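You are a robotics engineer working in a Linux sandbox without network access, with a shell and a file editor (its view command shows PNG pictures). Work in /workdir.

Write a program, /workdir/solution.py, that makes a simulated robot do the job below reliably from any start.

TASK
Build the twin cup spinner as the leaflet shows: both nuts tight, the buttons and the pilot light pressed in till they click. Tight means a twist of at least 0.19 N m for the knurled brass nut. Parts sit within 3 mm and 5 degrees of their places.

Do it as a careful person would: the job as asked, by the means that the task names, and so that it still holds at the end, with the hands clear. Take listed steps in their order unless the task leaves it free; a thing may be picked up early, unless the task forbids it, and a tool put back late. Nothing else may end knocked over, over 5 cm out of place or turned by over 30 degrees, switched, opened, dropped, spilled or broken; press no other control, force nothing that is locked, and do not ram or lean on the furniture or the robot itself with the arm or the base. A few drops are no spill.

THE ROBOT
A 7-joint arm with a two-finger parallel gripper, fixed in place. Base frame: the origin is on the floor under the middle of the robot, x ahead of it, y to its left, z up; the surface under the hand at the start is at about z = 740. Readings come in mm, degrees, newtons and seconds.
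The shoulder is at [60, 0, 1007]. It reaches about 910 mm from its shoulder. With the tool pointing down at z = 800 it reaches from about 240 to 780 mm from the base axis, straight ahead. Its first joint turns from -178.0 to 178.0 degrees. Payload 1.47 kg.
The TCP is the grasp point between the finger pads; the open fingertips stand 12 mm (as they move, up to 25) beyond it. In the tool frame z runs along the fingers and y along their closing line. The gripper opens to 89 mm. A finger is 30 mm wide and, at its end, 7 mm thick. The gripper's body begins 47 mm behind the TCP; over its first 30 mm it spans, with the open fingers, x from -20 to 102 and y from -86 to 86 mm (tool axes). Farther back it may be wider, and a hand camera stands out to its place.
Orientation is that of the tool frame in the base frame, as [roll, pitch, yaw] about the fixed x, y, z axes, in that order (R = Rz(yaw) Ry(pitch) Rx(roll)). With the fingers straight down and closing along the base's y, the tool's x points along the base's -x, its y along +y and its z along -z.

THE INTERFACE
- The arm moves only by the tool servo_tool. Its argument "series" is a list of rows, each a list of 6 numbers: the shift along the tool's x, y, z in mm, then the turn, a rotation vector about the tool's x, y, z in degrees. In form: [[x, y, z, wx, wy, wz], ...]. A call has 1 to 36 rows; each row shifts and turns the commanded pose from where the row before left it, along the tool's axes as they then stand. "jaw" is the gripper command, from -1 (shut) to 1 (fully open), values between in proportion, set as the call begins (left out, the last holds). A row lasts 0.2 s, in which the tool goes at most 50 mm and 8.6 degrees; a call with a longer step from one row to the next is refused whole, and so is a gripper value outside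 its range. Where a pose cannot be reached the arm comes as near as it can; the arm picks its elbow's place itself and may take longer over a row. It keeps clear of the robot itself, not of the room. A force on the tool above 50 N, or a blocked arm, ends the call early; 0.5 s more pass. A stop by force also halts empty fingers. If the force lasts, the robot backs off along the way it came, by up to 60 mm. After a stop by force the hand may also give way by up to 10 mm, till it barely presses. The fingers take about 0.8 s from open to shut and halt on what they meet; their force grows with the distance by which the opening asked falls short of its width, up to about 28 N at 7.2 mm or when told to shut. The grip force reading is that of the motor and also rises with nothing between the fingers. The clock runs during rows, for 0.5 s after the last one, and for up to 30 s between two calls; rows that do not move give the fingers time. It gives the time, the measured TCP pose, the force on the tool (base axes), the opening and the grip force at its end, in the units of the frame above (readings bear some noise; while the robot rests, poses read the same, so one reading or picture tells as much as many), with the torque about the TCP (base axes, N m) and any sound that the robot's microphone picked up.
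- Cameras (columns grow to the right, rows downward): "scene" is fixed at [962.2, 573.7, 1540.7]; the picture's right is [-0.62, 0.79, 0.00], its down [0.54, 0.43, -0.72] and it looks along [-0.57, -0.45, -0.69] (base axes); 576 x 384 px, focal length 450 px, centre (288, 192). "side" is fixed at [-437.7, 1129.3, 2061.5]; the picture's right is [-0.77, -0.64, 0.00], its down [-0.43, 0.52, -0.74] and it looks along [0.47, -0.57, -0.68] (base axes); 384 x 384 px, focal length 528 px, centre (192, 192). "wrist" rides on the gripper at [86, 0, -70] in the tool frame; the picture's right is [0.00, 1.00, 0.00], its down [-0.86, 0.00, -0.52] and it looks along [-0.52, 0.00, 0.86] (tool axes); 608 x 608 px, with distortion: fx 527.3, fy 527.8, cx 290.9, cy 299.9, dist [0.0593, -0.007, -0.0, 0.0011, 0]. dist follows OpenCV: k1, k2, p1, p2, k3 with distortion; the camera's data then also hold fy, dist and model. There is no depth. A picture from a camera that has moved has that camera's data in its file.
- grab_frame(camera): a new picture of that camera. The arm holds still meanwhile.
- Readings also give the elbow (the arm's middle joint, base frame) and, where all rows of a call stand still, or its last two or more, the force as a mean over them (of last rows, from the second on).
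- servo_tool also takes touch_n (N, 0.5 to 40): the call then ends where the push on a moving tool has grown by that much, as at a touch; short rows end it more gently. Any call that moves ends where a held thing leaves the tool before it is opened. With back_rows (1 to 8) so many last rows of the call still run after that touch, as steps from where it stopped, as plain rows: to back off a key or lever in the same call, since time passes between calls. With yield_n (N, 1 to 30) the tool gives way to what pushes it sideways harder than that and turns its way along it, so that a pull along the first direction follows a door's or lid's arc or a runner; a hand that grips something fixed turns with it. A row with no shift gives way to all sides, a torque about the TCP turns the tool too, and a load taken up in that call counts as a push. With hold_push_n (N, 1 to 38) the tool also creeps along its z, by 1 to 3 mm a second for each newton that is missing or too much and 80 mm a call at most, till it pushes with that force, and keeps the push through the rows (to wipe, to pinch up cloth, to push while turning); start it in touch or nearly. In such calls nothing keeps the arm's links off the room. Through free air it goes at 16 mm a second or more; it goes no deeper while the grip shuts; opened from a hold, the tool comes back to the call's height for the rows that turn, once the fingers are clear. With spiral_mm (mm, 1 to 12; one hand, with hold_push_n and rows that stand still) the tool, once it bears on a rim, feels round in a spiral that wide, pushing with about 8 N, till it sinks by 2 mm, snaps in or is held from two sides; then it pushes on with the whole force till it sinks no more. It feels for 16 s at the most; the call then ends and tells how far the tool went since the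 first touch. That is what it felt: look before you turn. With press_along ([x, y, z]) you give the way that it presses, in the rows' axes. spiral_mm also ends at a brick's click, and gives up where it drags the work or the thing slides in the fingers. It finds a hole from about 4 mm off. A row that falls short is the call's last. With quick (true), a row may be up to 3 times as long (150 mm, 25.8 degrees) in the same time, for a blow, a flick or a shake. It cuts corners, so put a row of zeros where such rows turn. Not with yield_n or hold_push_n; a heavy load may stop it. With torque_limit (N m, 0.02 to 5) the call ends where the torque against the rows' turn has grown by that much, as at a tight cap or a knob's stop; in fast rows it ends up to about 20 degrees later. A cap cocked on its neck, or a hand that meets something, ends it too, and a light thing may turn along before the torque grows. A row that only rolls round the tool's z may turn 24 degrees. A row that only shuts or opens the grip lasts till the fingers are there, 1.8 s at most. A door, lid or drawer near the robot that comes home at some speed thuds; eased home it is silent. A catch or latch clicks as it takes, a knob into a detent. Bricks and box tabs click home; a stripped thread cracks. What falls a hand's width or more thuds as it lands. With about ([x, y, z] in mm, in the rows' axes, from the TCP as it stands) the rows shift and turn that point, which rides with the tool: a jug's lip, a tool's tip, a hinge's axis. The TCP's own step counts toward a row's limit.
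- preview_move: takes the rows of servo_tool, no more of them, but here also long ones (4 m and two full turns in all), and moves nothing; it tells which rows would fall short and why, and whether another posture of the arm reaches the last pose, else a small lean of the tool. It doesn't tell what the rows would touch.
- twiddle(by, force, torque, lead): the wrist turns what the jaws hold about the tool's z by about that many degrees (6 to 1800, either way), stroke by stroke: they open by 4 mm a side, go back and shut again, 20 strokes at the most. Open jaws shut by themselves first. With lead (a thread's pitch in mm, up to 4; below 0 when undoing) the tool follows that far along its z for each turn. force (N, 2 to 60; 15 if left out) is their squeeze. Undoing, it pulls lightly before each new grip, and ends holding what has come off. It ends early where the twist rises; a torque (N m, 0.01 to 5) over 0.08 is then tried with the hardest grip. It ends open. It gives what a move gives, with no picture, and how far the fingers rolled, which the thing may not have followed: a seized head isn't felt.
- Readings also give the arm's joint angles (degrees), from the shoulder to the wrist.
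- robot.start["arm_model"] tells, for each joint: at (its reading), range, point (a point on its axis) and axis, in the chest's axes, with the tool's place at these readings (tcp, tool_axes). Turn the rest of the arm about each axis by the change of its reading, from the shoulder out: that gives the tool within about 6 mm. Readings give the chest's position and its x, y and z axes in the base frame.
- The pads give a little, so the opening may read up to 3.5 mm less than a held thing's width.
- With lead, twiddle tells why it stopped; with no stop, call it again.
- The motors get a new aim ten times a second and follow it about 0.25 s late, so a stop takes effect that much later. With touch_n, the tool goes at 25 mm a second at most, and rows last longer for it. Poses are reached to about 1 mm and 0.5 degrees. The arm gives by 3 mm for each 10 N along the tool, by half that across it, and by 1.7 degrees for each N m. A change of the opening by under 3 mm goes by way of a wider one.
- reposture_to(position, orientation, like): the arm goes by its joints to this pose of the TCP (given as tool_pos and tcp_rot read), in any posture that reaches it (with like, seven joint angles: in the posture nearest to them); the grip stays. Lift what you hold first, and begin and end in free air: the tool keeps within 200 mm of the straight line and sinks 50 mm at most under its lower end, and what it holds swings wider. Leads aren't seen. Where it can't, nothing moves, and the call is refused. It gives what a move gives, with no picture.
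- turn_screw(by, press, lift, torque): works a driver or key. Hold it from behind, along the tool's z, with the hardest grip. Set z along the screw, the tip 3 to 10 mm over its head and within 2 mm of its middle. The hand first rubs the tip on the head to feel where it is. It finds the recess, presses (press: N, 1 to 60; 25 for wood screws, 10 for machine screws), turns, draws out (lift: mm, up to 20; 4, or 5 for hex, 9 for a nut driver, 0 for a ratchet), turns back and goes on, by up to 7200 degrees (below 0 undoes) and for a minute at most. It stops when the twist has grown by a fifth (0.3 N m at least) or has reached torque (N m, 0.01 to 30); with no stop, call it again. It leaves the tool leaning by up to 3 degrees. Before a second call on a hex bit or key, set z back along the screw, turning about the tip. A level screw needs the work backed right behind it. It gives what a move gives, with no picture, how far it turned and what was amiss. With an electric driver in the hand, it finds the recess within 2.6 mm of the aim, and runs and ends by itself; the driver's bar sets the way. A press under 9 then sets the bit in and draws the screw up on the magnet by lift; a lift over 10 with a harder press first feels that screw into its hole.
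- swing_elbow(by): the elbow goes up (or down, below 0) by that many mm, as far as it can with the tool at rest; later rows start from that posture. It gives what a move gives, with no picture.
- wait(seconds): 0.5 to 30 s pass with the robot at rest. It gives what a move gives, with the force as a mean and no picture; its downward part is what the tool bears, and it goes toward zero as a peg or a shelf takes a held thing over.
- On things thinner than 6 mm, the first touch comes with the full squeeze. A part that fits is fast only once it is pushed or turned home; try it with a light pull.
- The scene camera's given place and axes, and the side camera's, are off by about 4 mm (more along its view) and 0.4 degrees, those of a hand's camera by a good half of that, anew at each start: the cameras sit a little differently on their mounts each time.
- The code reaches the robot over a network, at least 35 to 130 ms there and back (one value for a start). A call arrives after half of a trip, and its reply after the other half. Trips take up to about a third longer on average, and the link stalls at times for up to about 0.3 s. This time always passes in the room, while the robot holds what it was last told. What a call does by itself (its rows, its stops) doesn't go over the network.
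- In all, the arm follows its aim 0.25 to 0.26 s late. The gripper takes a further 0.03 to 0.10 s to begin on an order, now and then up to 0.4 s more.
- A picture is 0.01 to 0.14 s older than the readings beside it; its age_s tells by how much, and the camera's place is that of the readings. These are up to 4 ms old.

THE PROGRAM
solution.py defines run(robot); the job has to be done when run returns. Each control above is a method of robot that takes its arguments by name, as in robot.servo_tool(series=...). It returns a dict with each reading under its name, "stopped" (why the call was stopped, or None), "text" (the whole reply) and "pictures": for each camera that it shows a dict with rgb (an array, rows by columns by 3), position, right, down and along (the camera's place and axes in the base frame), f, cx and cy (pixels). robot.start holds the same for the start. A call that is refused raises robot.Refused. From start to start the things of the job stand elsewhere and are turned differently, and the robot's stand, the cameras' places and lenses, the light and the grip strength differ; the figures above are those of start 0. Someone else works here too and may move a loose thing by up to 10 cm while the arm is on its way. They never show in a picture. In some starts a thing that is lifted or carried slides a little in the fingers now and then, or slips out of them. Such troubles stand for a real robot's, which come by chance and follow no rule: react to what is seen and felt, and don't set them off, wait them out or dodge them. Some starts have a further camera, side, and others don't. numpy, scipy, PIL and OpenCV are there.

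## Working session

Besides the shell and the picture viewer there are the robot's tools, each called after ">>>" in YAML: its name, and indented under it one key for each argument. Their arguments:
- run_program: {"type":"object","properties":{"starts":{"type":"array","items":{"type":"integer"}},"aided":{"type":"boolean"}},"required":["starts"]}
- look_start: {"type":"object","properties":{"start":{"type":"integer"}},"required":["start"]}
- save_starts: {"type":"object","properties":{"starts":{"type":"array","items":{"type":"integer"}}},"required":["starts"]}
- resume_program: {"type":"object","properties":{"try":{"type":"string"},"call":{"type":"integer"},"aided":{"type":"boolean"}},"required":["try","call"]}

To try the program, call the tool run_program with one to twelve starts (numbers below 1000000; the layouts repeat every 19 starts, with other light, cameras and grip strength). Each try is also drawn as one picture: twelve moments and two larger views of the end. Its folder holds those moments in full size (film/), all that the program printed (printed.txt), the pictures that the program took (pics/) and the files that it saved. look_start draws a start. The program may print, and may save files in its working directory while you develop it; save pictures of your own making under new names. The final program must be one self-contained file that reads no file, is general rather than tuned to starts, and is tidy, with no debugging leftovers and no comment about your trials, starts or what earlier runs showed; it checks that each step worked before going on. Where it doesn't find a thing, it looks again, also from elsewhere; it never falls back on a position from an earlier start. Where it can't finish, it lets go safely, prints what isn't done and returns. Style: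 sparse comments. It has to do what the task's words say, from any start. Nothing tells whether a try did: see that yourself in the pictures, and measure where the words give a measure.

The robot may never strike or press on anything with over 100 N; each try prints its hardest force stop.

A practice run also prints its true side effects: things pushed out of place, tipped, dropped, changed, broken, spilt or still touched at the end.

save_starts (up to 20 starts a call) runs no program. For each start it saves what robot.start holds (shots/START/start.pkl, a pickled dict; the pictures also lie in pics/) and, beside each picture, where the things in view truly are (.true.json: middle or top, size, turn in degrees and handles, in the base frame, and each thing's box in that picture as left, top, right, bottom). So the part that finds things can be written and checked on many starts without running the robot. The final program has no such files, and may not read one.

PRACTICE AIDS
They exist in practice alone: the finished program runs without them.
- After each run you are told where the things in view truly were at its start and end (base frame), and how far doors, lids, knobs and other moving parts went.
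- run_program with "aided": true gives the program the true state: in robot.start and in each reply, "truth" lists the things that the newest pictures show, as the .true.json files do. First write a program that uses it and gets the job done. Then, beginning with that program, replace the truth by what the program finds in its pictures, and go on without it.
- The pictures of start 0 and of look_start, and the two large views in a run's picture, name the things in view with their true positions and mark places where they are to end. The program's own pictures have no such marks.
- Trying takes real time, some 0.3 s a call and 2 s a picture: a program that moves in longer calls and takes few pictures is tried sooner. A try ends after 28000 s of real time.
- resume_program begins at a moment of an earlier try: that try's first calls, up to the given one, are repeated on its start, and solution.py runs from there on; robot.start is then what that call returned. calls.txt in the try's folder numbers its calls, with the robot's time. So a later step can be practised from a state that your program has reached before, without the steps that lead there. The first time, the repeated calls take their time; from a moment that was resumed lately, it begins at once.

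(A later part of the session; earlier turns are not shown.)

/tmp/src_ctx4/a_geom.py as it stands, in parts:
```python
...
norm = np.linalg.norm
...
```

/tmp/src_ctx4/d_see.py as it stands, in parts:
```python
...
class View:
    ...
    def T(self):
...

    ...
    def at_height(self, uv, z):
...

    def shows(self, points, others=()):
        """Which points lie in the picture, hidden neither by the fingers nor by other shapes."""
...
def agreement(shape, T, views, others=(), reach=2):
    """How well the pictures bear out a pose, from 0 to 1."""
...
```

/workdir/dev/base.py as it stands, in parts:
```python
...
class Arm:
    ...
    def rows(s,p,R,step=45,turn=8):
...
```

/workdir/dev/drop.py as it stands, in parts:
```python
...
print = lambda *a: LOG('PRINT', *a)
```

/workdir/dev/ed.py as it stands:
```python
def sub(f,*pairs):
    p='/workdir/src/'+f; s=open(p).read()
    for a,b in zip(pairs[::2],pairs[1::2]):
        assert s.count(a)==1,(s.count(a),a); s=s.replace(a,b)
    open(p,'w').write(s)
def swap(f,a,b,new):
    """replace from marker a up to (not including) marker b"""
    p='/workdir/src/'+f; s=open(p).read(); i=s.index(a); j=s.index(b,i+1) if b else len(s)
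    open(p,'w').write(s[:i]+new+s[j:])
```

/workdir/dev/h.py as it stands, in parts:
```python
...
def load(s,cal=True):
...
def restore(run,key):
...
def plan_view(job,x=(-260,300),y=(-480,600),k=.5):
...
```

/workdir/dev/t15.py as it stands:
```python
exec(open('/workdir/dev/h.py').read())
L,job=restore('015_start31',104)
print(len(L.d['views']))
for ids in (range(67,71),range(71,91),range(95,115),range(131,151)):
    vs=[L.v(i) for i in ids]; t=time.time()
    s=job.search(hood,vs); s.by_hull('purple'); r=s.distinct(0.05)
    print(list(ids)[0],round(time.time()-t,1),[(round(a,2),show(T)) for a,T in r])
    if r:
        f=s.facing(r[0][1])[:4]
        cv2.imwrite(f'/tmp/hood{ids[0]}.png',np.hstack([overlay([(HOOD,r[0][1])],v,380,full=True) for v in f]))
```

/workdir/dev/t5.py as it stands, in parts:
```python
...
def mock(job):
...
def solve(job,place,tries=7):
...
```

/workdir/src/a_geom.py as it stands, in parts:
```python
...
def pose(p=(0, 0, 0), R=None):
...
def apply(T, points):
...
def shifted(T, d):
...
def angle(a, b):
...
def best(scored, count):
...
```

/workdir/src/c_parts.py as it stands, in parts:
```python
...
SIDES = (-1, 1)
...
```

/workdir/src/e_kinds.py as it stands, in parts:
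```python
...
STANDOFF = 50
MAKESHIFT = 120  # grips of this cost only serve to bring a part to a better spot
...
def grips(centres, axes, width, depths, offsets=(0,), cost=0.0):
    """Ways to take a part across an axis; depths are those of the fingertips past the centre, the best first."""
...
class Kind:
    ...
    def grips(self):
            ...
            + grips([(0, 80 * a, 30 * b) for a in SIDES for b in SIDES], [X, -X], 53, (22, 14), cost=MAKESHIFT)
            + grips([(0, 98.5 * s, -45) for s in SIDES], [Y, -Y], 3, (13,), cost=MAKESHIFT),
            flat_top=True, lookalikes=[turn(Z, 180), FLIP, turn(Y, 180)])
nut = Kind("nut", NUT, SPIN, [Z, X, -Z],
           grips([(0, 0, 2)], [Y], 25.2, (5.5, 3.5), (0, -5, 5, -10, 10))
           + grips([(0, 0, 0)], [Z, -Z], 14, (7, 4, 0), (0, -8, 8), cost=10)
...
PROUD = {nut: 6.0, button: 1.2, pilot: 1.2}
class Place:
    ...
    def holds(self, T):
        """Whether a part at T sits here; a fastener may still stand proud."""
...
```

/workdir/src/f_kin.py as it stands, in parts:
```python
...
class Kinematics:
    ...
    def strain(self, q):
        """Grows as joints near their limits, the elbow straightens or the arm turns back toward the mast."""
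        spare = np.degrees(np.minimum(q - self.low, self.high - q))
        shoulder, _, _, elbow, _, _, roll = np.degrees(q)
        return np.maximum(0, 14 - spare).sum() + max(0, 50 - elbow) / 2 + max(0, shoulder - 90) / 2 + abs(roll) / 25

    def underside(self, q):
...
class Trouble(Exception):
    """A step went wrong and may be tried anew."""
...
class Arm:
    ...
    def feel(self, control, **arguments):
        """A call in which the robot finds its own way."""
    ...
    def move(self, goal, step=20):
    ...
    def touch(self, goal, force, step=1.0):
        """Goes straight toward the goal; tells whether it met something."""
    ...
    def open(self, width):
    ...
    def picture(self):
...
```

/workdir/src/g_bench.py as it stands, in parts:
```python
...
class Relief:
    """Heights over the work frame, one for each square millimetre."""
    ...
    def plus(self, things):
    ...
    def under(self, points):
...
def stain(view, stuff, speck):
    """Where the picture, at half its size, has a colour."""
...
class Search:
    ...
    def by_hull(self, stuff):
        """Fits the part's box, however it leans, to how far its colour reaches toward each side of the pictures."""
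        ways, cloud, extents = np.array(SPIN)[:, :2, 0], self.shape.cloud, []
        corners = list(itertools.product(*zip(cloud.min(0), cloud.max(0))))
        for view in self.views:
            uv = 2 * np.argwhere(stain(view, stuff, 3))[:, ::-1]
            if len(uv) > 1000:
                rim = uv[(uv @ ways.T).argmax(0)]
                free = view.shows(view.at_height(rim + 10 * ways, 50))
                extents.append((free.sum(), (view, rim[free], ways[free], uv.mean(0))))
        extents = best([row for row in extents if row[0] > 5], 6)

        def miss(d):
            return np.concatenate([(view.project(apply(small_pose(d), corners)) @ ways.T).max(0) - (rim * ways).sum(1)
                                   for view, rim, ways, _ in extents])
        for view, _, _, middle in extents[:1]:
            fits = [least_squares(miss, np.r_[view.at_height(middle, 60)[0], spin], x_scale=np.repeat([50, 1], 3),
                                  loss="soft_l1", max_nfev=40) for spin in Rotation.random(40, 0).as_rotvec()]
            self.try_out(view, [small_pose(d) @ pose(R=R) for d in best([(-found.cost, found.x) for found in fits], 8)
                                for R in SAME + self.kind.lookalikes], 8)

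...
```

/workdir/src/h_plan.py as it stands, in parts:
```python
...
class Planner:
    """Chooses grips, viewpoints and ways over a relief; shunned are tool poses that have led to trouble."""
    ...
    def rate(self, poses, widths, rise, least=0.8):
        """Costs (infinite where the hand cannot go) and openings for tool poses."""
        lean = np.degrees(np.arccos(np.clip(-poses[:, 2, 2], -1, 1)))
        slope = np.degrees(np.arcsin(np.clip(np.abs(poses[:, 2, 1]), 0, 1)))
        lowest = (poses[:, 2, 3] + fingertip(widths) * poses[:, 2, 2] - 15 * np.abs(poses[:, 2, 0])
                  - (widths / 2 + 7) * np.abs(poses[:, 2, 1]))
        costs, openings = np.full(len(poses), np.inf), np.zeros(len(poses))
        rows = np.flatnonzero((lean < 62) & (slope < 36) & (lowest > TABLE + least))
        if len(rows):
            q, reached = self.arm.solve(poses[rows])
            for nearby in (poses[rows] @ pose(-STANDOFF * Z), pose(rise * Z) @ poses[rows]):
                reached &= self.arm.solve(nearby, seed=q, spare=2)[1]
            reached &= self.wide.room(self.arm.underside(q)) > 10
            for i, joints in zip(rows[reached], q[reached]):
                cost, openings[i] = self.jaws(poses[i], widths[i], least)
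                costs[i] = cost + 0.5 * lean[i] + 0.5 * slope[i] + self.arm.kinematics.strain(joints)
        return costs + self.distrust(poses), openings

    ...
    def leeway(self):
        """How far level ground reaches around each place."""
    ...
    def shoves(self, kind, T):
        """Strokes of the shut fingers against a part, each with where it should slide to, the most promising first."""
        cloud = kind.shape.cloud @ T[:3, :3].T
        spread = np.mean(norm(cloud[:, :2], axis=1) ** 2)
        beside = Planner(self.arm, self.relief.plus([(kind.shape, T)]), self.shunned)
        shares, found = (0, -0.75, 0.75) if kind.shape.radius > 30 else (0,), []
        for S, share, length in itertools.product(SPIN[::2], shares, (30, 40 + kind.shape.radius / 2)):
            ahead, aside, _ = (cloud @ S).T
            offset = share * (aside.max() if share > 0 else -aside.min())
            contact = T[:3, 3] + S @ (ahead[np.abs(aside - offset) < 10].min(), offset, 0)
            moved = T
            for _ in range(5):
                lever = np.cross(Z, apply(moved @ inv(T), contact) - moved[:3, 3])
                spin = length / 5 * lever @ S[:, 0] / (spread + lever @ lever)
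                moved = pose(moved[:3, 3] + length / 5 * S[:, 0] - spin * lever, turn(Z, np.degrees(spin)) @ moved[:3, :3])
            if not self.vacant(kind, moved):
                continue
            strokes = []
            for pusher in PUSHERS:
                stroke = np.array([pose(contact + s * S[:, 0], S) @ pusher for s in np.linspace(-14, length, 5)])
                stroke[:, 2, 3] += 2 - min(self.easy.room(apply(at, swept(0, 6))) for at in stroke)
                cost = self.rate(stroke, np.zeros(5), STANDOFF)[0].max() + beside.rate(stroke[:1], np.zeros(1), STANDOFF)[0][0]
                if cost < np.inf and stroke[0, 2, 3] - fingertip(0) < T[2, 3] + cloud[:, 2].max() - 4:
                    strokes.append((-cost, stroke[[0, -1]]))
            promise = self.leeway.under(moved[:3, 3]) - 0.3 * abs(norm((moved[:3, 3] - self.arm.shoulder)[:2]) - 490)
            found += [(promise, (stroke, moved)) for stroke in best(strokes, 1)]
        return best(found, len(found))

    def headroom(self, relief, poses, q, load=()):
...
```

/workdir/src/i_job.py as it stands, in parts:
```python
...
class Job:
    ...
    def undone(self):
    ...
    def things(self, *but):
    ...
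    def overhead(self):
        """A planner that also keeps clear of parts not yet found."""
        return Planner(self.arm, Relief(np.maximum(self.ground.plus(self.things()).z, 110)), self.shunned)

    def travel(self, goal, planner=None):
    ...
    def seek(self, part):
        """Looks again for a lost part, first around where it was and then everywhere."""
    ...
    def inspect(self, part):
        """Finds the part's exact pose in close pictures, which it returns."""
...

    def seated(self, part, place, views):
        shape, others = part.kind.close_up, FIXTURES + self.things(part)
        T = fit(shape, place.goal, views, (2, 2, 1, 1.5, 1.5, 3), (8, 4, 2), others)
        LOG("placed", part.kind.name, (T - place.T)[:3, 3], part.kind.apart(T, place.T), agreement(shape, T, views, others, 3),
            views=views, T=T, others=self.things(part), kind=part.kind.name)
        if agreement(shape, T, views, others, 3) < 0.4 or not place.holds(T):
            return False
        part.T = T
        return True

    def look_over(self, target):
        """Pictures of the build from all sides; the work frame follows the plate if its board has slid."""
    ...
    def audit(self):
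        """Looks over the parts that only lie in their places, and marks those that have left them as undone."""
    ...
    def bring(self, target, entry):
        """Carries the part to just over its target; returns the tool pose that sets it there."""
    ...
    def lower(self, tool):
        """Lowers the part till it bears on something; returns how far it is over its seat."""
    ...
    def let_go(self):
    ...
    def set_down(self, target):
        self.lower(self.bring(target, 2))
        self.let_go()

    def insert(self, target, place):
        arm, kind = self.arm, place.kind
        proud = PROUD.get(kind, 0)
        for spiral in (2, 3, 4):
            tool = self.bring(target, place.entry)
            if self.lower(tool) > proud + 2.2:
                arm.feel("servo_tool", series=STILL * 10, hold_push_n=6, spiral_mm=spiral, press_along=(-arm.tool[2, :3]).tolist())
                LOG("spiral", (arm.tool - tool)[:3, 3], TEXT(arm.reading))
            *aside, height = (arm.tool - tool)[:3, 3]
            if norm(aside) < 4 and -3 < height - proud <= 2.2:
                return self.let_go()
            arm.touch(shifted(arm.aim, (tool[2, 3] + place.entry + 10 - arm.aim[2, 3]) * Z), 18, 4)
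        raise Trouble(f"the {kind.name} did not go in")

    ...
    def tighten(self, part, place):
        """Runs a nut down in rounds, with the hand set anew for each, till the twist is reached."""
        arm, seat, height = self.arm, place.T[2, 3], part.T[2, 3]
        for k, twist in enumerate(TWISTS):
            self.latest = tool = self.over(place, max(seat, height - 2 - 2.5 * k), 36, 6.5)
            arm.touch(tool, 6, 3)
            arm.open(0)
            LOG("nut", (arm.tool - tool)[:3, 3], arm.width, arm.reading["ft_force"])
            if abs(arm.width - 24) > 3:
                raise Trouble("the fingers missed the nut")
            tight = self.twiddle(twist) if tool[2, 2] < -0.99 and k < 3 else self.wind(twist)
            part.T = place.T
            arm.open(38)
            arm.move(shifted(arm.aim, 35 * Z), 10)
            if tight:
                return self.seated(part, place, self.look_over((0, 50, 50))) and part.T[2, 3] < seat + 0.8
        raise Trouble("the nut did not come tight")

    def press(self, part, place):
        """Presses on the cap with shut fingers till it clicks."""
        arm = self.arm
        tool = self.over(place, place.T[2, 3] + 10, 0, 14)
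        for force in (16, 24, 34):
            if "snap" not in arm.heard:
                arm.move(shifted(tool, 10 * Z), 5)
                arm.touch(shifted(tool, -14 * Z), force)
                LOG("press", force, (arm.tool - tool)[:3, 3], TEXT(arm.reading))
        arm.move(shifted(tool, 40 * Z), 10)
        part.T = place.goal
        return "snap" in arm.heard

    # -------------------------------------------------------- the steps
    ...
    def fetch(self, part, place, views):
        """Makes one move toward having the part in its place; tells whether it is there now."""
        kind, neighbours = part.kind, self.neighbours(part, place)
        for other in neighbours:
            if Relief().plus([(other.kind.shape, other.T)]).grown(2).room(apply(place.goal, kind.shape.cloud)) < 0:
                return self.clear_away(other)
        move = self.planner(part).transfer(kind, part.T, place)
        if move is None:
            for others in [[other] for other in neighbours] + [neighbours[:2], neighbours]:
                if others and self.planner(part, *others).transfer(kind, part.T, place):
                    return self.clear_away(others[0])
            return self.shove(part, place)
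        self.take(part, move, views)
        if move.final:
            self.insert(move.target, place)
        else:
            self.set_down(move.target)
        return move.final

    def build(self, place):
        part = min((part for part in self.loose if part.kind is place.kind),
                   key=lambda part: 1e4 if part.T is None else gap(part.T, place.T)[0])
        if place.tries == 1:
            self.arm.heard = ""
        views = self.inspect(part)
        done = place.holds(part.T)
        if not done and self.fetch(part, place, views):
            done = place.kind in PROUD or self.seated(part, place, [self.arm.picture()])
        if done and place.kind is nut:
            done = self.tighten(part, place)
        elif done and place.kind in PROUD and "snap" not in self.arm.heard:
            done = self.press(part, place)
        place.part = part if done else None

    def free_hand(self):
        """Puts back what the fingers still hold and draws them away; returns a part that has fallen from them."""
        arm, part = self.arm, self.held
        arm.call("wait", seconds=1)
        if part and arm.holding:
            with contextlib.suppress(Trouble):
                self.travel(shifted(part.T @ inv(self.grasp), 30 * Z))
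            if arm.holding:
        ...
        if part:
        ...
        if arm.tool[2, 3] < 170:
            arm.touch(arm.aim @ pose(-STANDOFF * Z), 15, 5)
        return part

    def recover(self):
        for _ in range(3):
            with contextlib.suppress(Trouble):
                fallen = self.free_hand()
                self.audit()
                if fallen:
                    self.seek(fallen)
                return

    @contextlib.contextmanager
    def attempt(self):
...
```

View /tmp/a.png

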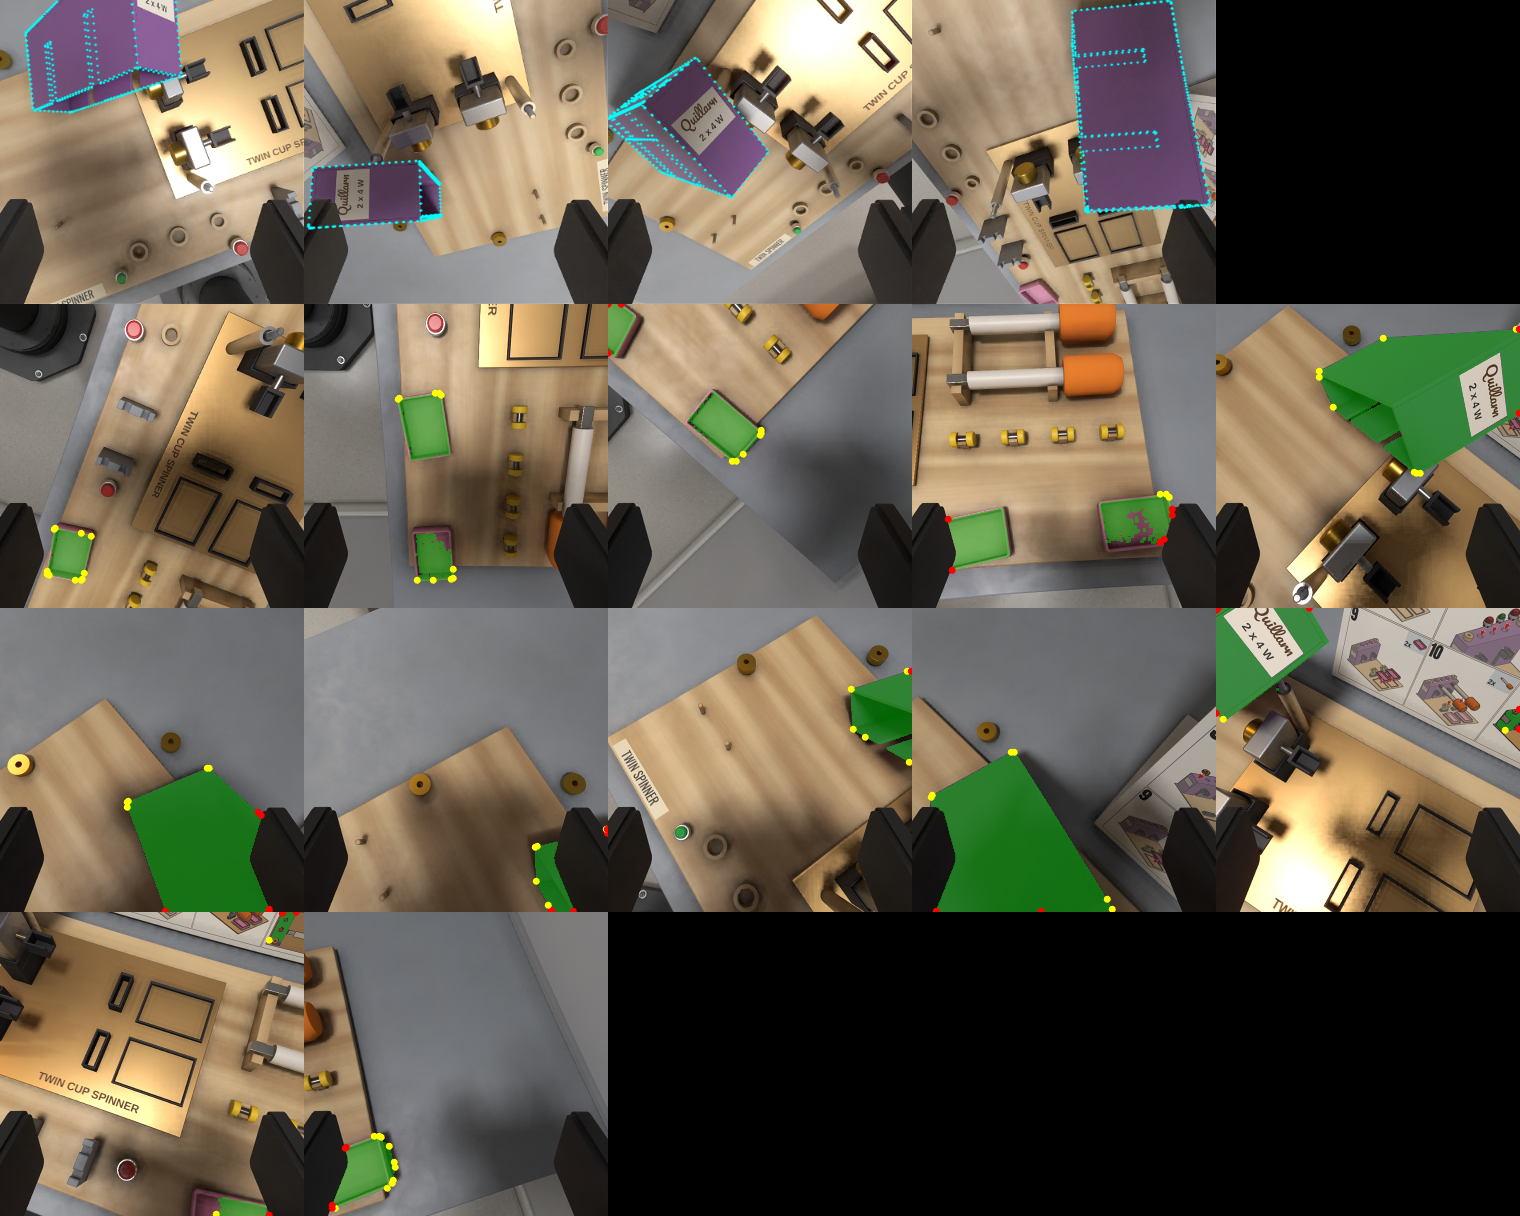

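```bash
cd /workdir && export OMP_NUM_THREADS=1 OPENBLAS_NUM_THREADS=1 && python3 - <<'EOF'
exec(open('dev/ed.py').read())
sub('g_bench.py', '''            uv = 2 * np.argwhere(stain(view, stuff, 3))[:, ::-1]
            if len(uv) > 1000:
                rim = uv[(uv @ ways.T).argmax(0)]
                free = view.shows(view.at_height(rim + 10 * ways, 50))
                extents.append((free.sum(), (view, rim[free], ways[free], uv.mean(0))))
        extents = best([row for row in extents if row[0] > 5], 6)
''', '''            _, labels, stats, middles = cv2.connectedComponentsWithStats(stain(view, stuff, 3))
            for k in np.flatnonzero(stats[1:, 4] > 5000) + 1:
                uv = 2 * np.argwhere(labels == k)[:, ::-1]
                rim = uv[(uv @ ways.T).argmax(0)]
                free = view.shows(view.at_height(rim + 10 * ways, 50))
                extents.append((view, rim[free], ways[free], 2 * middles[k]))
''')
sub('f_kin.py', '''        """Grows as joints near their limits, the elbow straightens or the arm turns back toward the mast."""
        spare = np.degrees(np.minimum(q - self.low, self.high - q))
        shoulder, _, _, elbow, _, _, roll = np.degrees(q)
        return np.maximum(0, 14 - spare).sum() + max(0, 50 - elbow) / 2 + max(0, shoulder - 90) / 2 + abs(roll) / 25
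''', '''        """Grows as joints near their limits, the elbow or the wrist straightens or the arm turns back toward the mast."""
        spare = np.degrees(np.minimum(q - self.low, self.high - q))
        shoulder, _, _, elbow, _, wrist, roll = np.degrees(q)
        return np.maximum(0, [*(14 - spare), (50 - elbow) / 2, 20 - wrist, (shoulder - 90) / 2, abs(roll) / 25]).sum()
''')
sub('i_job.py', '''        """A planner that also keeps clear of parts not yet found."""
        return Planner(self.arm, Relief(np.maximum(self.ground.plus(self.things()).z, 110)), self.shunned)
''', '''        """A planner that also keeps clear of parts not yet found; a fallen one may stand on end."""
        height = max([110] + [1.6 * part.kind.shape.radius for part in self.parts if part.T is None and part.near is not None])
        return Planner(self.arm, Relief(np.maximum(self.ground.plus(self.things()).z, height)), self.shunned)
''', '''        arm, kind = self.arm, place.kind
        proud = PROUD.get(kind, 0)
        for spiral in (2, 3, 4):
            tool = self.bring(target, place.entry)
            if self.lower(tool) > proud + 2.2:
                arm.feel(''', '''        """Sets the part into its place, feeling round for it if need be; returns pictures of it there."""
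        arm, kind, groped = self.arm, place.kind, False
        proud = PROUD.get(kind, 0)
        for spiral in (2, 3, 4):
            tool = self.bring(target, place.entry)
            if all(self.lower(tool) > proud + 2.2 for _ in range(2)):
                groped = True
                arm.feel(''', '''                return self.let_go()
            arm.touch(shifted(arm.aim, (tool[2, 3] + place.entry''', '''                self.let_go()
                return [arm.picture()] + (self.look_over((0, 50, 50)) if groped else [])
            arm.touch(shifted(arm.aim, (tool[2, 3] + place.entry''',
'''        """Makes one move toward having the part in its place; tells whether it is there now."""''',
'''        """Makes one move toward having the part in its place; returns pictures if that was the last move."""''',
'''        if move.final:
            self.insert(move.target, place)
        else:
            self.set_down(move.target)
        return move.final
''', '''        return self.insert(move.target, place) if move.final else self.set_down(move.target)
''', '''        done = place.holds(part.T)
        if not done and self.fetch(part, place, views):
            done = place.kind in PROUD or self.seated(part, place, [self.arm.picture()])
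        if done and place.kind is nut:
            done = self.tighten(part, place)
        elif done and place.kind in PROUD and "snap" not in self.arm.heard:
            done = self.press(part, place)
        place.part = part if done else None
''', '''        if not place.holds(part.T):
            views = self.fetch(part, place, views)
            if not views:
                return
            if place.kind not in PROUD:
                self.check_seat(part, place, views)
        if place.kind is nut:
            self.tighten(part, place)
        elif place.kind in PROUD and "snap" not in self.arm.heard:
            self.press(part, place)
        place.part = part
''', '''    def seated(self, part, place, views):''', '''    def check_seat(self, part, place, views):''',
'''        if agreement(shape, T, views, others, 3) < 0.4 or not place.holds(T):
            return False
        part.T = T
        return True
''', '''        if agreement(shape, T, views, others, 3) < 0.4 or not place.holds(T):
            raise Trouble(f"the {part.kind.name} does not show in its place")
        part.T = T
''', '''                return self.seated(part, place, self.look_over((0, 50, 50))) and part.T[2, 3] < seat + 0.8
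''', '''                self.check_seat(part, place, self.look_over((0, 50, 50)))
                if part.T[2, 3] < seat + 0.8:
                    return
''', '''        part.T = place.goal
        return "snap" in arm.heard
''', '''        if "snap" not in arm.heard:
            raise Trouble(f"the {part.kind.name} did not click")
        part.T = place.goal
''', '''        """Puts back what the fingers still hold and draws them away; returns a part that has fallen from them."""''',
'''        """Puts back what the fingers still hold and draws them away."""''',
'''            arm.touch(arm.aim @ pose(-STANDOFF * Z), 15, 5)
        return part

    def recover(self):
        for _ in range(3):
            with contextlib.suppress(Trouble):
                fallen = self.free_hand()
                self.audit()
                if fallen:
                    self.seek(fallen)
                return
''', '''            arm.touch(arm.aim @ pose(-STANDOFF * Z), 15, 5)

    def recover(self):
        part = self.held
        for _ in range(3):
            with contextlib.suppress(Trouble):
                self.free_hand()
                self.audit()
                break
        if part and not self.held:
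            with contextlib.suppress(Trouble):
                self.inspect(part)
''')
EOF
python3 dev/t15.py; grep -n "np.maximum(self.ground" src/i_job.py
```

```text
308
67 6.0 [(np.float64(0.58), array([ 96.86, 189.34,  90.05,  89.88, -43.85,  74.13]))]
71 6.3 [(np.float64(0.64), array([ 96.78, 189.48,  90.47,  90.09, -43.76,  73.79]))]
95 9.6 [(np.float64(0.61), array([ 96.9 , 189.29,  90.26,  89.88, -43.88,  74.09]))]
131 6.1 [(np.float64(0.6), array([ 96.96, 189.48,  90.61,  90.06, -43.83,  73.89]))]
53:        return Planner(self.arm, Relief(np.maximum(self.ground.plus(self.things()).z, height)), self.shunned)
```

```bash
cd /workdir && export OMP_NUM_THREADS=1 OPENBLAS_NUM_THREADS=1 && cat dev/t11.py; cat dev/t5.py | head -80
```

```text
# dry runs from random dropped poses
import sys; A=sys.argv[1:]; sys.argv=['x']
exec(open('/workdir/dev/t5.py').read())
from scipy.spatial import ConvexHull
@functools.lru_cache(None)
def com(k):
    c=k.shape.cloud; p=np.random.default_rng(0).uniform(c.min(0),c.max(0),(40000,3)); return p[k.shape.distance(p)<0].mean(0)
def stable(k,rng):
    c=k.shape.cloud; c=c[ConvexHull(c).vertices]-com(k); up=unit(rng.normal(size=3)); h=lambda u:-(c@u.T).min(0)
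    for it in range(150):
        u=unit(up+rng.normal(size=(30,3))*.08*.97**it); u=np.vstack([u,up]); up=u[h(u).argmin()]
    return turn(Z,rng.uniform(0,360))@swing(up,Z)
w=Planner.way
def way(self,goal,load):
    try: return w(self,goal,load)
    except Trouble:
        arm=self.arm; job.notes.append(f'{np.degrees(arm.joints).round().astype(int)}>{np.degrees(arm.solve([goal],spare=1)[0][0]).round().astype(int)}'.replace('  ',' ')); raise
Planner.way=way
for seed in (range(int(A[0]),int(A[1])) if len(A)==2 else map(int,A[1:])):
    rng=np.random.default_rng(seed); s=int(rng.integers(19)); i=int(rng.choice([1,3,4,6,7,9,11,15,17,19]))
    job=prepared(s,i); part,place=job.parts[i],job.places[i]; k=part.kind; rel=job.planner(part).relief; T0=part.T
    for n in range(300):
        T=pose(T0[:3,3]+rng.uniform(0,1)*(place.T-T0)[:3,3]+rng.normal(size=3)*35,stable(k,rng) if n%20==0 else T[:3,:3]); c=apply(T,k.shape.cloud); r=rel.room(c)
        T=shifted(T,-r*Z); c[:,2]-=r; low=c[c[:,2]<c[:,2].min()+1]
        if on_table(T[:3,3],8) and np.mean(low[:,2]-rel.under(low)<7)>.7 and c[:,2].min()<22: break
    part.T=T; ok,txt=solve(job,place,8); print(seed,'L%d'%s,txt,flush=True)
# dry run of the whole job with a kinematic robot and perfect sight
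exec(open('/workdir/dev/h.py').read())
def LOG(*a,**k): pass
def SHOW(T): return []
def TEXT(T): return 0
BASE=Relief().plus(FIXTURES)
def snap(part):
    k,T=part.kind,part.T
    if k in(pan,post,hood,nut) and T[2,2]<-.5: T=T@pose(R=FLIP)
    up=max((k.rests@k.turns).reshape(-1,3),key=lambda up:T[2,:3]@up)
    if angle(T[:3,:3]@up,Z)<(10 if k.shape.radius<40 else 3):
        T=pose(T[:3,3],swing(T[:3,:3]@up,Z)@T[:3,:3]); r=BASE.room(apply(T,k.shape.cloud))
        if abs(r)<4 or k is nut: T=shifted(T,-r*Z)
    part.T=T
def settle(part):
    k,T=part.kind,part.T; ups=(k.rests@k.turns).reshape(-1,3)
    if k is pan and T[2,2]**2>.1: ups=[Z,-Z]
    up=max(ups,key=lambda up:T[2,:3]@up)
    T=pose(T[:3,3],swing(T[:3,:3]@up,Z)@T[:3,:3]); part.T=shifted(T,-BASE.room(apply(T,k.shape.cloud))*Z)
fit=lambda shape,T,*a,**k:T
agreement=lambda *a,**k:1.
in_fingers=lambda kind,g,v:(g,1.)
Search.__init__=lambda s,*a:None
Search.settle=lambda s,T:(T,1.,99)
def mock(job):
    job.notes=[]; arm=job.arm; K=arm.kinematics; arm.reading=dict(arm.reading,stopped=None)
    def put(T,q):
        arm.commanded=T; arm.reading.update({'tool_pos':T[:3,3],'tcp_rot':Rotation.from_matrix(T[:3,:3]).as_euler('xyz',degrees=True),'joint angles':np.degrees(q)})
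    T=arm.camera.work@pose((-60,0,300),FLIP); put(T,K.solve([T])[0][0])
    def follow(path,step,**o):
        for T in paced([arm.aim,*path],40):
            T=arm.camera.work@T; q,r=K.solve([T],seed=arm.joints,spare=0)
            if gap(K.forward(q)[0][0],T)[0]>3: job.notes.append('SHORT%s'%np.degrees(q[0]).round()); job.odd=True; raise Trouble('short')
            put(T,q[0])
        return False
    def reposture(g): put(arm.camera.work@g,arm.solve([g])[0][0])
    def open_(w): arm.opening=w; arm.reading['width']=w or job.w
    def feel(c,**k):
        if 'about' in k: job.notes.append('WIND'); job.odd=True
        return 'torque asked for'
    arm.follow,arm.reposture,arm.open,arm.feel,arm.call=follow,reposture,open_,feel,lambda *a,**k:None
    def twist(d,l): job.notes.append('WIND'); job.odd=True; follow([pose(arm.aim[:3,3],turn(Z,-a)@arm.aim[:3,:3]) for a in np.linspace(0,d,9)[1:]],9); return True
    arm.twist=twist
    arm.picture=lambda:types.SimpleNamespace(eye=(arm.tool@arm.camera.mount)[:3,3],tool=arm.tool)
    def take(part,m,views):
        job.cur=part; job.w=m.grip.width; job.notes.append('%s(%s w%d+%d c%d lean %d>%d up %d)'%(part.kind.name.split()[-1],'F' if m.final else '%d,%d'%tuple(m.target[:2,3]),m.grip.width,m.opening-m.grip.width,m.grip.cost,angle((m.start@m.grip.T)[:3,2],-Z)+.5,angle((m.target@m.grip.T)[:3,2],-Z)+.5,angle(m.target[:3,2],Z)+.5))
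        job.odd|= m.grip.cost>100 or len(job.notes)>2; Job.take(job,part,m,views)
    def set_down(T): Job.set_down(job,T); settle(job.cur)
    def push(part,stroke): job.notes.append('SHOVE'); job.odd=True; job.w=0; Job.push(job,part,stroke)
    def press(part,place): job.w=0; Job.press(job,part,place); return True
    job.take,job.set_down,job.push,job.press=take,set_down,push,press
    job.lower=lambda tool:arm.move(shifted(tool,PROUD.get(job.held.kind,0)*(tool[2,3]>100)*Z)) or 0
def solve(job,place,tries=7):
    job.notes.clear(); job.odd=False; t=time.time()
    part=min((p for p in job.loose if p.kind is place.kind),key=lambda p:gap(p.T,place.T)[0]); T=part.T
    for n in range(tries):
        try: job.build(place)
        except Trouble as e:
            job.notes.append('<%s>'%e); job.odd=True; job.shunned.append(job.latest); job.held=None
            if 'no way to take' in str(e): break
        if place.part: break
    ok=bool(place.part)
    if not ok: part.T=place.T; place.part=part
    return ok,'%s %s %s tilt %d: %s %ds'%('  ' if ok else '**',part.kind.name,T[:3,3].round().astype(int),angle(T[:3,2],Z),' '.join(job.notes),time.time()-t)
def prepared(s,i=0):
    job=scene(s,i)[0]; mock(job); ref=scene(0)[0]
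    for p,r in list(zip(job.parts,ref.parts))[i:]:
        if p.T is None or p.kind in (roller,post): p.T=r.T
        snap(p)
    return job
if 't5' in sys.argv[0]:
  for s in map(int,sys.argv[1:]):
    job=prepared(s); print(s)
    for p in job.parts:
        if p.precarious: job.notes.clear(); job.odd=0; job.clear_away(p); print('  early',job.notes)
    for place in job.places:
        ok,txt=solve(job,place)
        if job.odd or not ok: print(txt,flush=True)
```

```bash
cd /workdir && export OMP_NUM_THREADS=1 OPENBLAS_NUM_THREADS=1 && sed -i 's/def press(part,place): job.w=0; Job.press(job,part,place); return True/def press(part,place): job.w=0; arm.heard="snap"; Job.press(job,part,place)/' dev/t5.py && cat > dev/t16.py <<'EOF'
# dry run from a logged state with a given part pose
import sys; A=sys.argv[1:]; sys.argv=['x']
exec(open('/workdir/dev/t5.py').read())
L,job=restore(A[0],int(A[1])); mock(job)
place=job.undone[0]; part=min((p for p in job.loose if p.kind is place.kind),key=lambda p:p.T is not None)
v=np.array(A[2:],float); part.T=pose(v[:3],Rotation.from_euler('xyz',v[3:],degrees=True).as_matrix())
print(job.arm.shoulder, solve(job,place,8)[1])
EOF
python3 dev/t16.py 015_start31 104 96.86 189.34 90.05 89.88 -43.85 74.13; python3 - <<'EOF'
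import pickle
d=pickle.load(open('/workdir/runs/015_start28/log.pkl','rb')); print({k:v['call'] for k,v in d['snap'].items() if k%100<2})
d=pickle.load(open('/workdir/runs/015_start31/log.pkl','rb')); print({k:v['call'] for k,v in d['snap'].items() if k%100==4})
EOF
cat build.py
```

```text
[-597.66   57.46  255.41] ** hood [ 97 189  90] tilt 89: SHOVE SHOVE <there is no way to take the hood> 25s
{0: 66, 100: 114, 200: 169, 300: 200, 400: 222, 500: 268, 600: 372, 700: 409, 800: 505, 1: 553, 101: 639}
{4: 250, 104: 372, 204: 459}
"""build.py final | dev [stop=N] [skip=a,b] [resume=RUN:i]"""
import sys,glob,re,pickle,ast
src=''.join(open(f).read() for f in sorted(glob.glob('/workdir/src/*.py')))
o=dict(a.split('=') for a in sys.argv[2:])
if sys.argv[1]=='final':
    lines=src.split('\n')
    for n in ast.walk(ast.parse(src)):
        if isinstance(n,ast.Expr) and isinstance(n.value,ast.Call) and getattr(n.value.func,'id','')=='LOG':
            for i in range(n.lineno-1,n.end_lineno): lines[i]=None
    src='\n'.join(l for l in lines if l is not None)
else:
    R=None
    if 'resume' in o:
        r,i=o['resume'].split(':'); d=pickle.load(open(glob.glob(f'/workdir/runs/{r}/log.pkl')[0],'rb')); R=d['snap'][int(i)]; R['arm_model']=d['start']['arm_model']; print('resume call',R['call'])
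    src+=f"\n\nSTOP_AT={o.get('stop',99)}\nSKIP=[{o.get('skip','')}]\nRESUME={R!r}\n"+open('/workdir/dev/hook.py').read()
    if 'extra' in o: src+=open(o['extra']).read()
compile(src,'s','exec'); open('/workdir/solution.py','w').write(src); print(len(src.split('\n')),'lines')
```

```bash
cd /workdir && export OMP_NUM_THREADS=1 OPENBLAS_NUM_THREADS=1 && python3 - <<'EOF'
exec(open('dev/ed.py').read())
sub('h_plan.py','(lean < 62) & (slope < 36) &','(lean < 62) &','costs[i] = cost + 0.5 * lean[i] + 0.5 * slope[i] +','costs[i] = cost + 0.5 * lean[i] + slope[i] * (0.5 if slope[i] < 36 else 3) +')
EOF
(python3 dev/t16.py 015_start31 104 96.86 189.34 90.05 89.88 -43.85 74.13; python3 dev/t11.py x 30 54 88 ) & python3 dev/t11.py x 253 162 243 74; wait
```

```text
[-597.66   57.46  255.41]    hood [ 97 189  90] tilt 89: hood(-60,240 w53+18 c120 lean 51>60 up 180) hood(-140,320 w53+18 c40 lean 45>45 up 90) hood(F w53+18 c40 lean 60>30 up 0) 4s
30 L2 ** hood [ -5 236  27] tilt 90: SHOVE SHOVE SHOVE SHOVE SHOVE SHOVE SHOVE SHOVE 15s
54 L5 ** hood [ 41 261  27] tilt 90: SHOVE SHOVE SHOVE SHOVE SHOVE SHOVE SHOVE SHOVE 27s
253 L11 ** hood [ 28 255  32] tilt 89: SHOVE SHOVE SHOVE SHOVE SHOVE SHOVE SHOVE <there is no way to take the hood> 60s
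162 L10 ** motor [163 237  27] tilt 46: <there is no way to take the motor> 9s
243 L17 ** pilot light [11 72 14] tilt 89: <there is no way to take the pilot light> 14s
74 L3 ** drip pan [ -59 -252   12] tilt 179: pan(-130,-345 w54+10 c15 lean 60>30 up 90) [ 64 58 -54 151 -21 -83 42]>[ 1 37 0 88 8 84 13] <there is no free way> pan(-130,-345 w54+10 c15 lean 60>30 up 90) [ 66 62 -57 151 -21 -84 47]>[ 15  8 -2 138 -57 30 -72] <there is no free way> pan(-130,-345 w54+18 c50 lean 60>30 up 90) SHORT[ 66.  66. -56. 161. -18. -95.  44.] <short> pan(-130,-345 w54+18 c50 lean 60>30 up 90) SHORT[ 66.  66. -56. 161. -18. -95.  44.] <short> pan(-130,-345 w54+18 c50 lean 60>30 up 90) SHORT[ 66.  66. -56. 161. -18. -95.  44.] <short> pan(-130,-345 w54+18 c50 lean 60>30 up 90) SHORT[ 66.  66. -56. 161. -18. -95.  44.] <short> pan(-130,-345 w54+18 c50 lean 60>30 up 90) SHORT[ 66.  66. -56. 161. -18. -95.  44.] <short> pan(-130,-345 w54+18 c50 lean 60>30 up 90) SHORT[ 66.  66. -56. 161. -18. -95.  44.] <short> 8s
88 L9 ** hood [ -4 224  27] tilt 89: SHOVE SHOVE SHOVE SHOVE SHOVE SHOVE SHOVE SHOVE 58s
```

```bash
cd /workdir && export OMP_NUM_THREADS=1 OPENBLAS_NUM_THREADS=1 && cat > dev/t17.py <<'EOF'
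import sys; seeds=sys.argv[1:]; rows=[]
src=open('/workdir/dev/t11.py').read().replace("part.T=T; ok,txt","part.T=T; hook(); ok,txt")
def hook():
    ims=[]; rows.append(ims); b=job.build
    def build(place):
        im=plan_view(job,(-260,300),(-100,690),.33); p=part.T
        f=lambda q:(int((690-q[1])*.33),int((300-q[0])*.33))
        cv2.arrowedLine(im,f(p[:3,3]),f(apply(p,(0,0,-110))),(255,255,255),2); ims.append(im); b(place)
    job.build=build
sys.argv=['x','x',*seeds]; exec(src)
cv2.imwrite('/tmp/a.png',np.vstack([np.hstack((r+[0*r[0]]*8)[:6]) for r in rows]))
EOF
python3 dev/t17.py 30 54 88 253
```

```text
30 L2 ** hood [ -5 236  27] tilt 90: SHOVE SHOVE SHOVE SHOVE SHOVE SHOVE SHOVE SHOVE 15s
54 L5 ** hood [ 41 261  27] tilt 90: SHOVE SHOVE SHOVE SHOVE SHOVE SHOVE SHOVE SHOVE 24s
88 L9 ** hood [ -4 224  27] tilt 89: SHOVE SHOVE SHOVE SHOVE SHOVE SHOVE SHOVE SHOVE 52s
253 L11 ** hood [ 28 255  32] tilt 89: SHOVE SHOVE SHOVE SHOVE SHOVE SHOVE SHOVE <there is no way to take the hood> 45s
```

View /tmp/a.png

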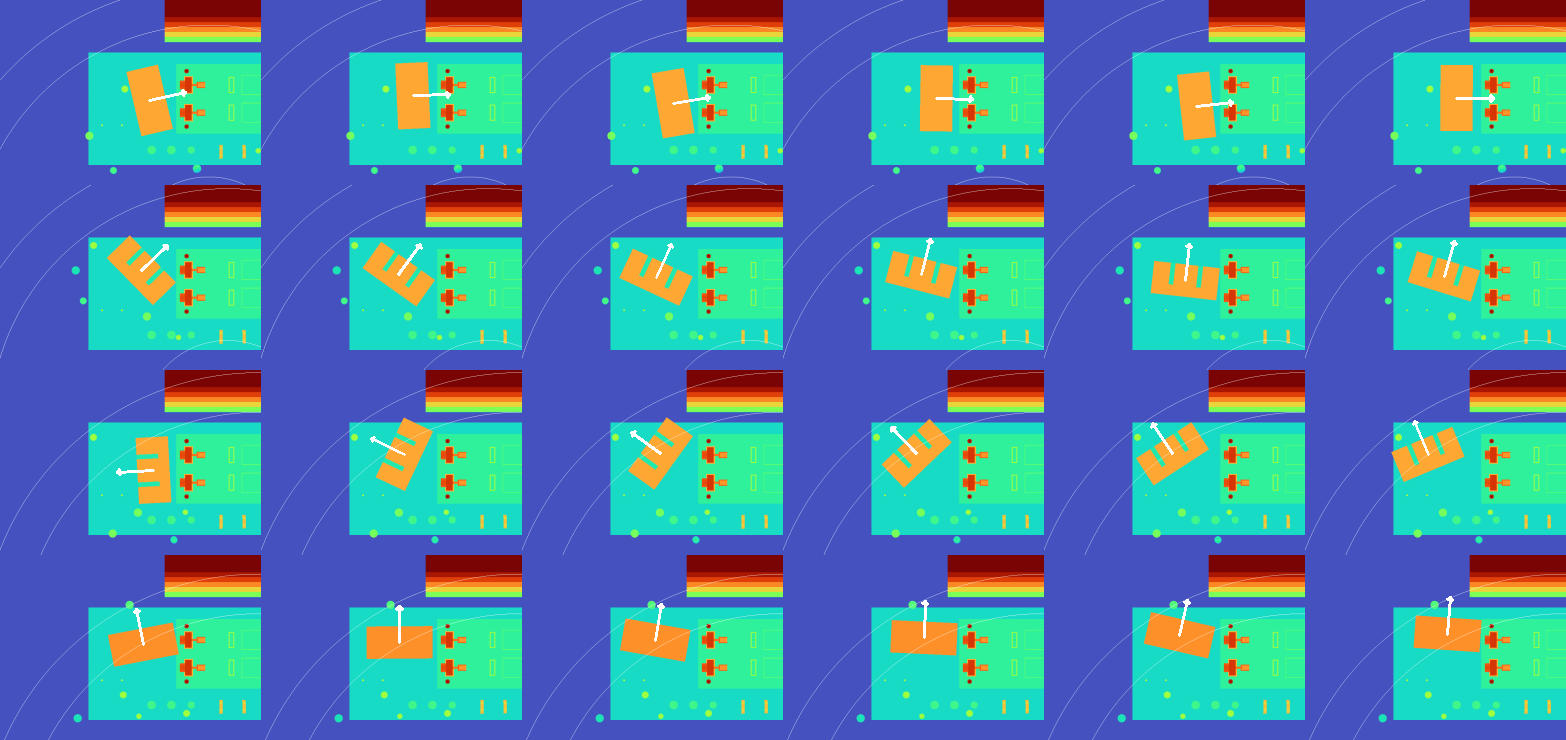

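```bash
cd /workdir && export OMP_NUM_THREADS=1 OPENBLAS_NUM_THREADS=1 && python3 - <<'EOF'
exec(open('dev/ed.py').read())
sub('h_plan.py','''            promise = self.leeway.under(moved[:3, 3]) - 0.3 * abs(norm((moved[:3, 3] - self.arm.shoulder)[:2]) - 490)
            found += [(promise, (stroke, moved)) for stroke in best(strokes, 1)]
        return best(found, len(found))
''','''            found += [(self.promise(kind, moved), (stroke, moved)) for stroke in best(strokes, 1)]
        return best(found, len(found))

    def promise(self, kind, T):
        """Grows with room around a part and with ease of reach; a toppled hood has to gape toward the robot."""
        outward = (T[:3, 3] - self.arm.shoulder) * (1, 1, 0)
        return self.leeway.under(T[:3, 3]) - 0.3 * abs(norm(outward) - 490) - 2 * (kind is hood) * angle(T[:3, 2], outward)
''')
EOF
python3 dev/t17.py 30 54 88 253
```

```text
30 L2 ** hood [ -5 236  27] tilt 90: SHOVE SHOVE SHOVE SHOVE SHOVE SHOVE SHOVE SHOVE 8s
54 L5 ** hood [ 41 261  27] tilt 90: SHOVE SHOVE <there is no way to take the hood> 4s
88 L9 ** hood [ -4 224  27] tilt 89: SHOVE SHOVE SHOVE SHOVE SHOVE SHOVE SHOVE hood(25,270 w3+18 c120 lean 60>30 up 180) 23s
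253 L11 ** hood [ 28 255  32] tilt 89: SHOVE SHOVE SHOVE SHOVE SHOVE SHOVE <there is no way to take the hood> 42s
```

View /tmp/a.png

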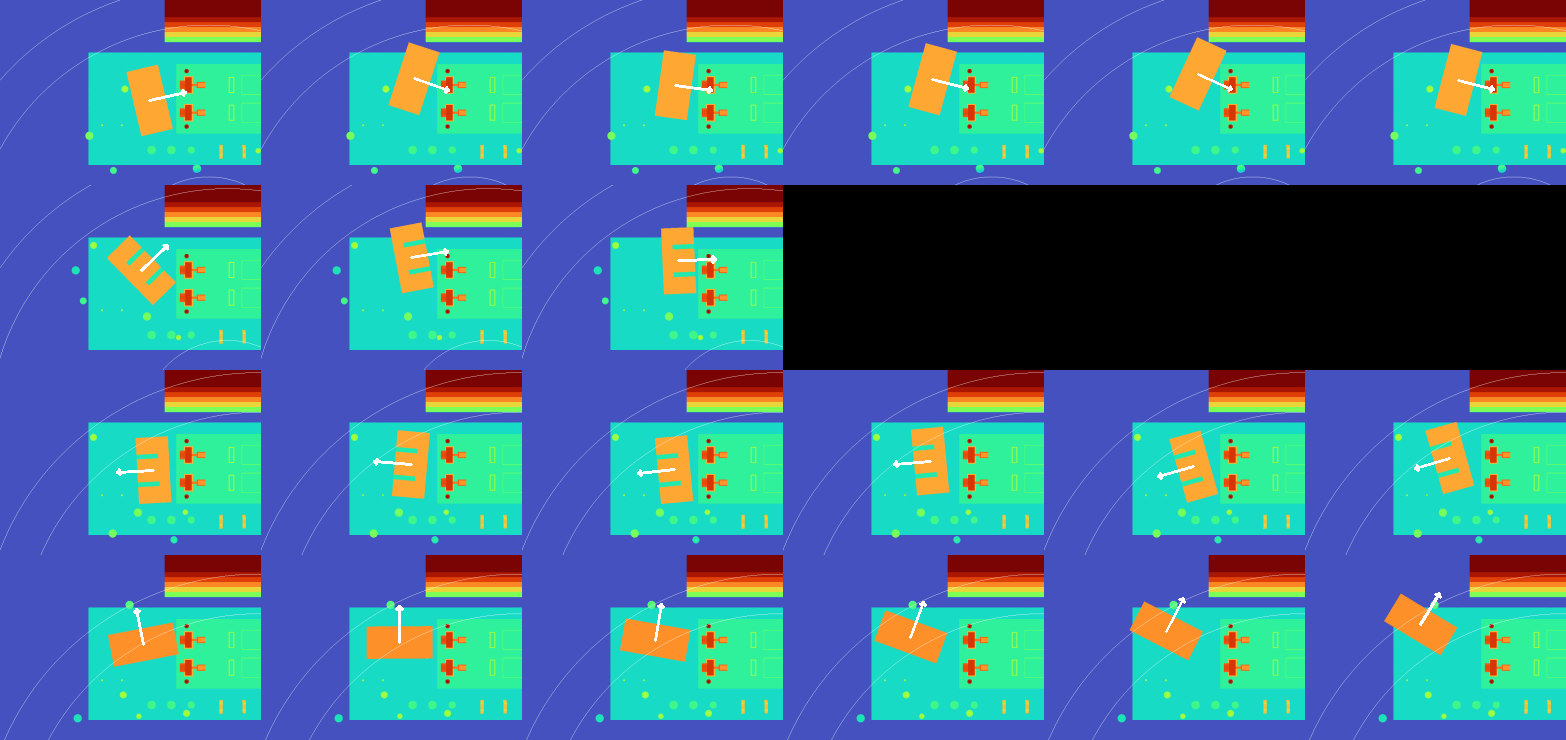

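```bash
cd /workdir && export OMP_NUM_THREADS=1 OPENBLAS_NUM_THREADS=1 && python3 - <<'EOF'
exec(open('dev/ed.py').read())
sub('h_plan.py','''            found += [(self.promise(kind, moved), (stroke, moved)) for stroke in best(strokes, 1)]
        return best(found, len(found))

    def promise(self, kind, T):
        """Grows with room around a part and with ease of reach; a toppled hood has to gape toward the robot."""
        outward = (T[:3, 3] - self.arm.shoulder) * (1, 1, 0)
        return self.leeway.under(T[:3, 3]) - 0.3 * abs(norm(outward) - 490) - 2 * (kind is hood) * angle(T[:3, 2], outward)
''','''            promise = self.leeway.under(moved[:3, 3]) - 0.3 * abs(norm((moved[:3, 3] - self.arm.shoulder)[:2]) - 490)
            found += [(promise, (stroke, moved)) for stroke in best(strokes, 1)]
        return best(found, len(found))
''')
sub('e_kinds.py','''[Y, -Y], 3, (13,), cost=MAKESHIFT),
''','''[Y, -Y], 3, (13,), cost=MAKESHIFT)
            + grips([(0, 98.5 * s, -49) for s in SIDES], [Y, -Y], 3, (18,), (-7, 7), cost=MAKESHIFT + 15)
            + grips([(0, 98.5 * s, -49) for s in SIDES], [Y, -Y], 3, (20,), (-12.5, 12.5), cost=MAKESHIFT + 40),
''')
EOF
python3 dev/t11.py x 30 54 & python3 dev/t11.py x 88 253; wait; grep -a -A3 "plan hood" runs/014_start4/log.txt | cut -c1-150;  grep -a -B6 "placed hood" runs/014_start4/log.txt | cut -c1-150
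```

```text
30 L2 ** hood [ -5 236  27] tilt 90: SHOVE SHOVE SHOVE SHOVE SHOVE SHOVE SHOVE SHOVE 11s
54 L5 ** hood [ 41 261  27] tilt 90: SHOVE SHOVE SHOVE SHOVE SHOVE SHOVE SHOVE SHOVE 28s
88 L9 ** hood [ -4 224  27] tilt 89: SHOVE SHOVE SHOVE SHOVE SHOVE SHOVE SHOVE SHOVE 42s
253 L11 ** hood [ 28 255  32] tilt 89: SHOVE SHOVE SHOVE SHOVE SHOVE SHOVE SHOVE <there is no way to take the hood> 41s
[266|804s] plan hood True [ -38.7  215.9   92.9 -180.     0.     0.6] [  0.  124.   99.2 180.    0.    0. ] 53 71.00 0.00 
[270|812s] pregrasp [ 0.1 -0.   0.1  0.   0.1 -0. ] 0.86 [58]
[272|817s] closed 53.00 53 [-0.4 -0.1  0.4  0.1  0.1 -0.1] [-0.1, 1.1, -0.2] 
[275|826s] inhand [ 0.1 -0.   0. ] [-0.6   0.05  0.35] 0.57 53.00 [59]
[270|812s] pregrasp [ 0.1 -0.   0.1  0.   0.1 -0. ] 0.86 [58]
[272|817s] closed 53.00 53 [-0.4 -0.1  0.4  0.1  0.1 -0.1] [-0.1, 1.1, -0.2] 
[275|826s] inhand [ 0.1 -0.   0. ] [-0.6   0.05  0.35] 0.57 53.00 [59]
[279|839s] inhand [-0.1 -0.   0. ] [0.   0.06 0.01] 0.68 53.00 [60]
[291|871s] lower [ 0.47  0.42 18.13] [-0.2, -1.9, -1.6] True 
[292|939s] spiral [-0.73  0.2  -0.27] ft_force: [-0.2, -4.6, 5.3] | mean force: [-0.06, 0.72, 3.77] | ft_torque: [0.16, -0.17, 0.66] | width: 53.0 | j
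[296|950s] placed hood [-0.22 -0.25 -0.01] [0.34 0.44] 0.80 [61]
```

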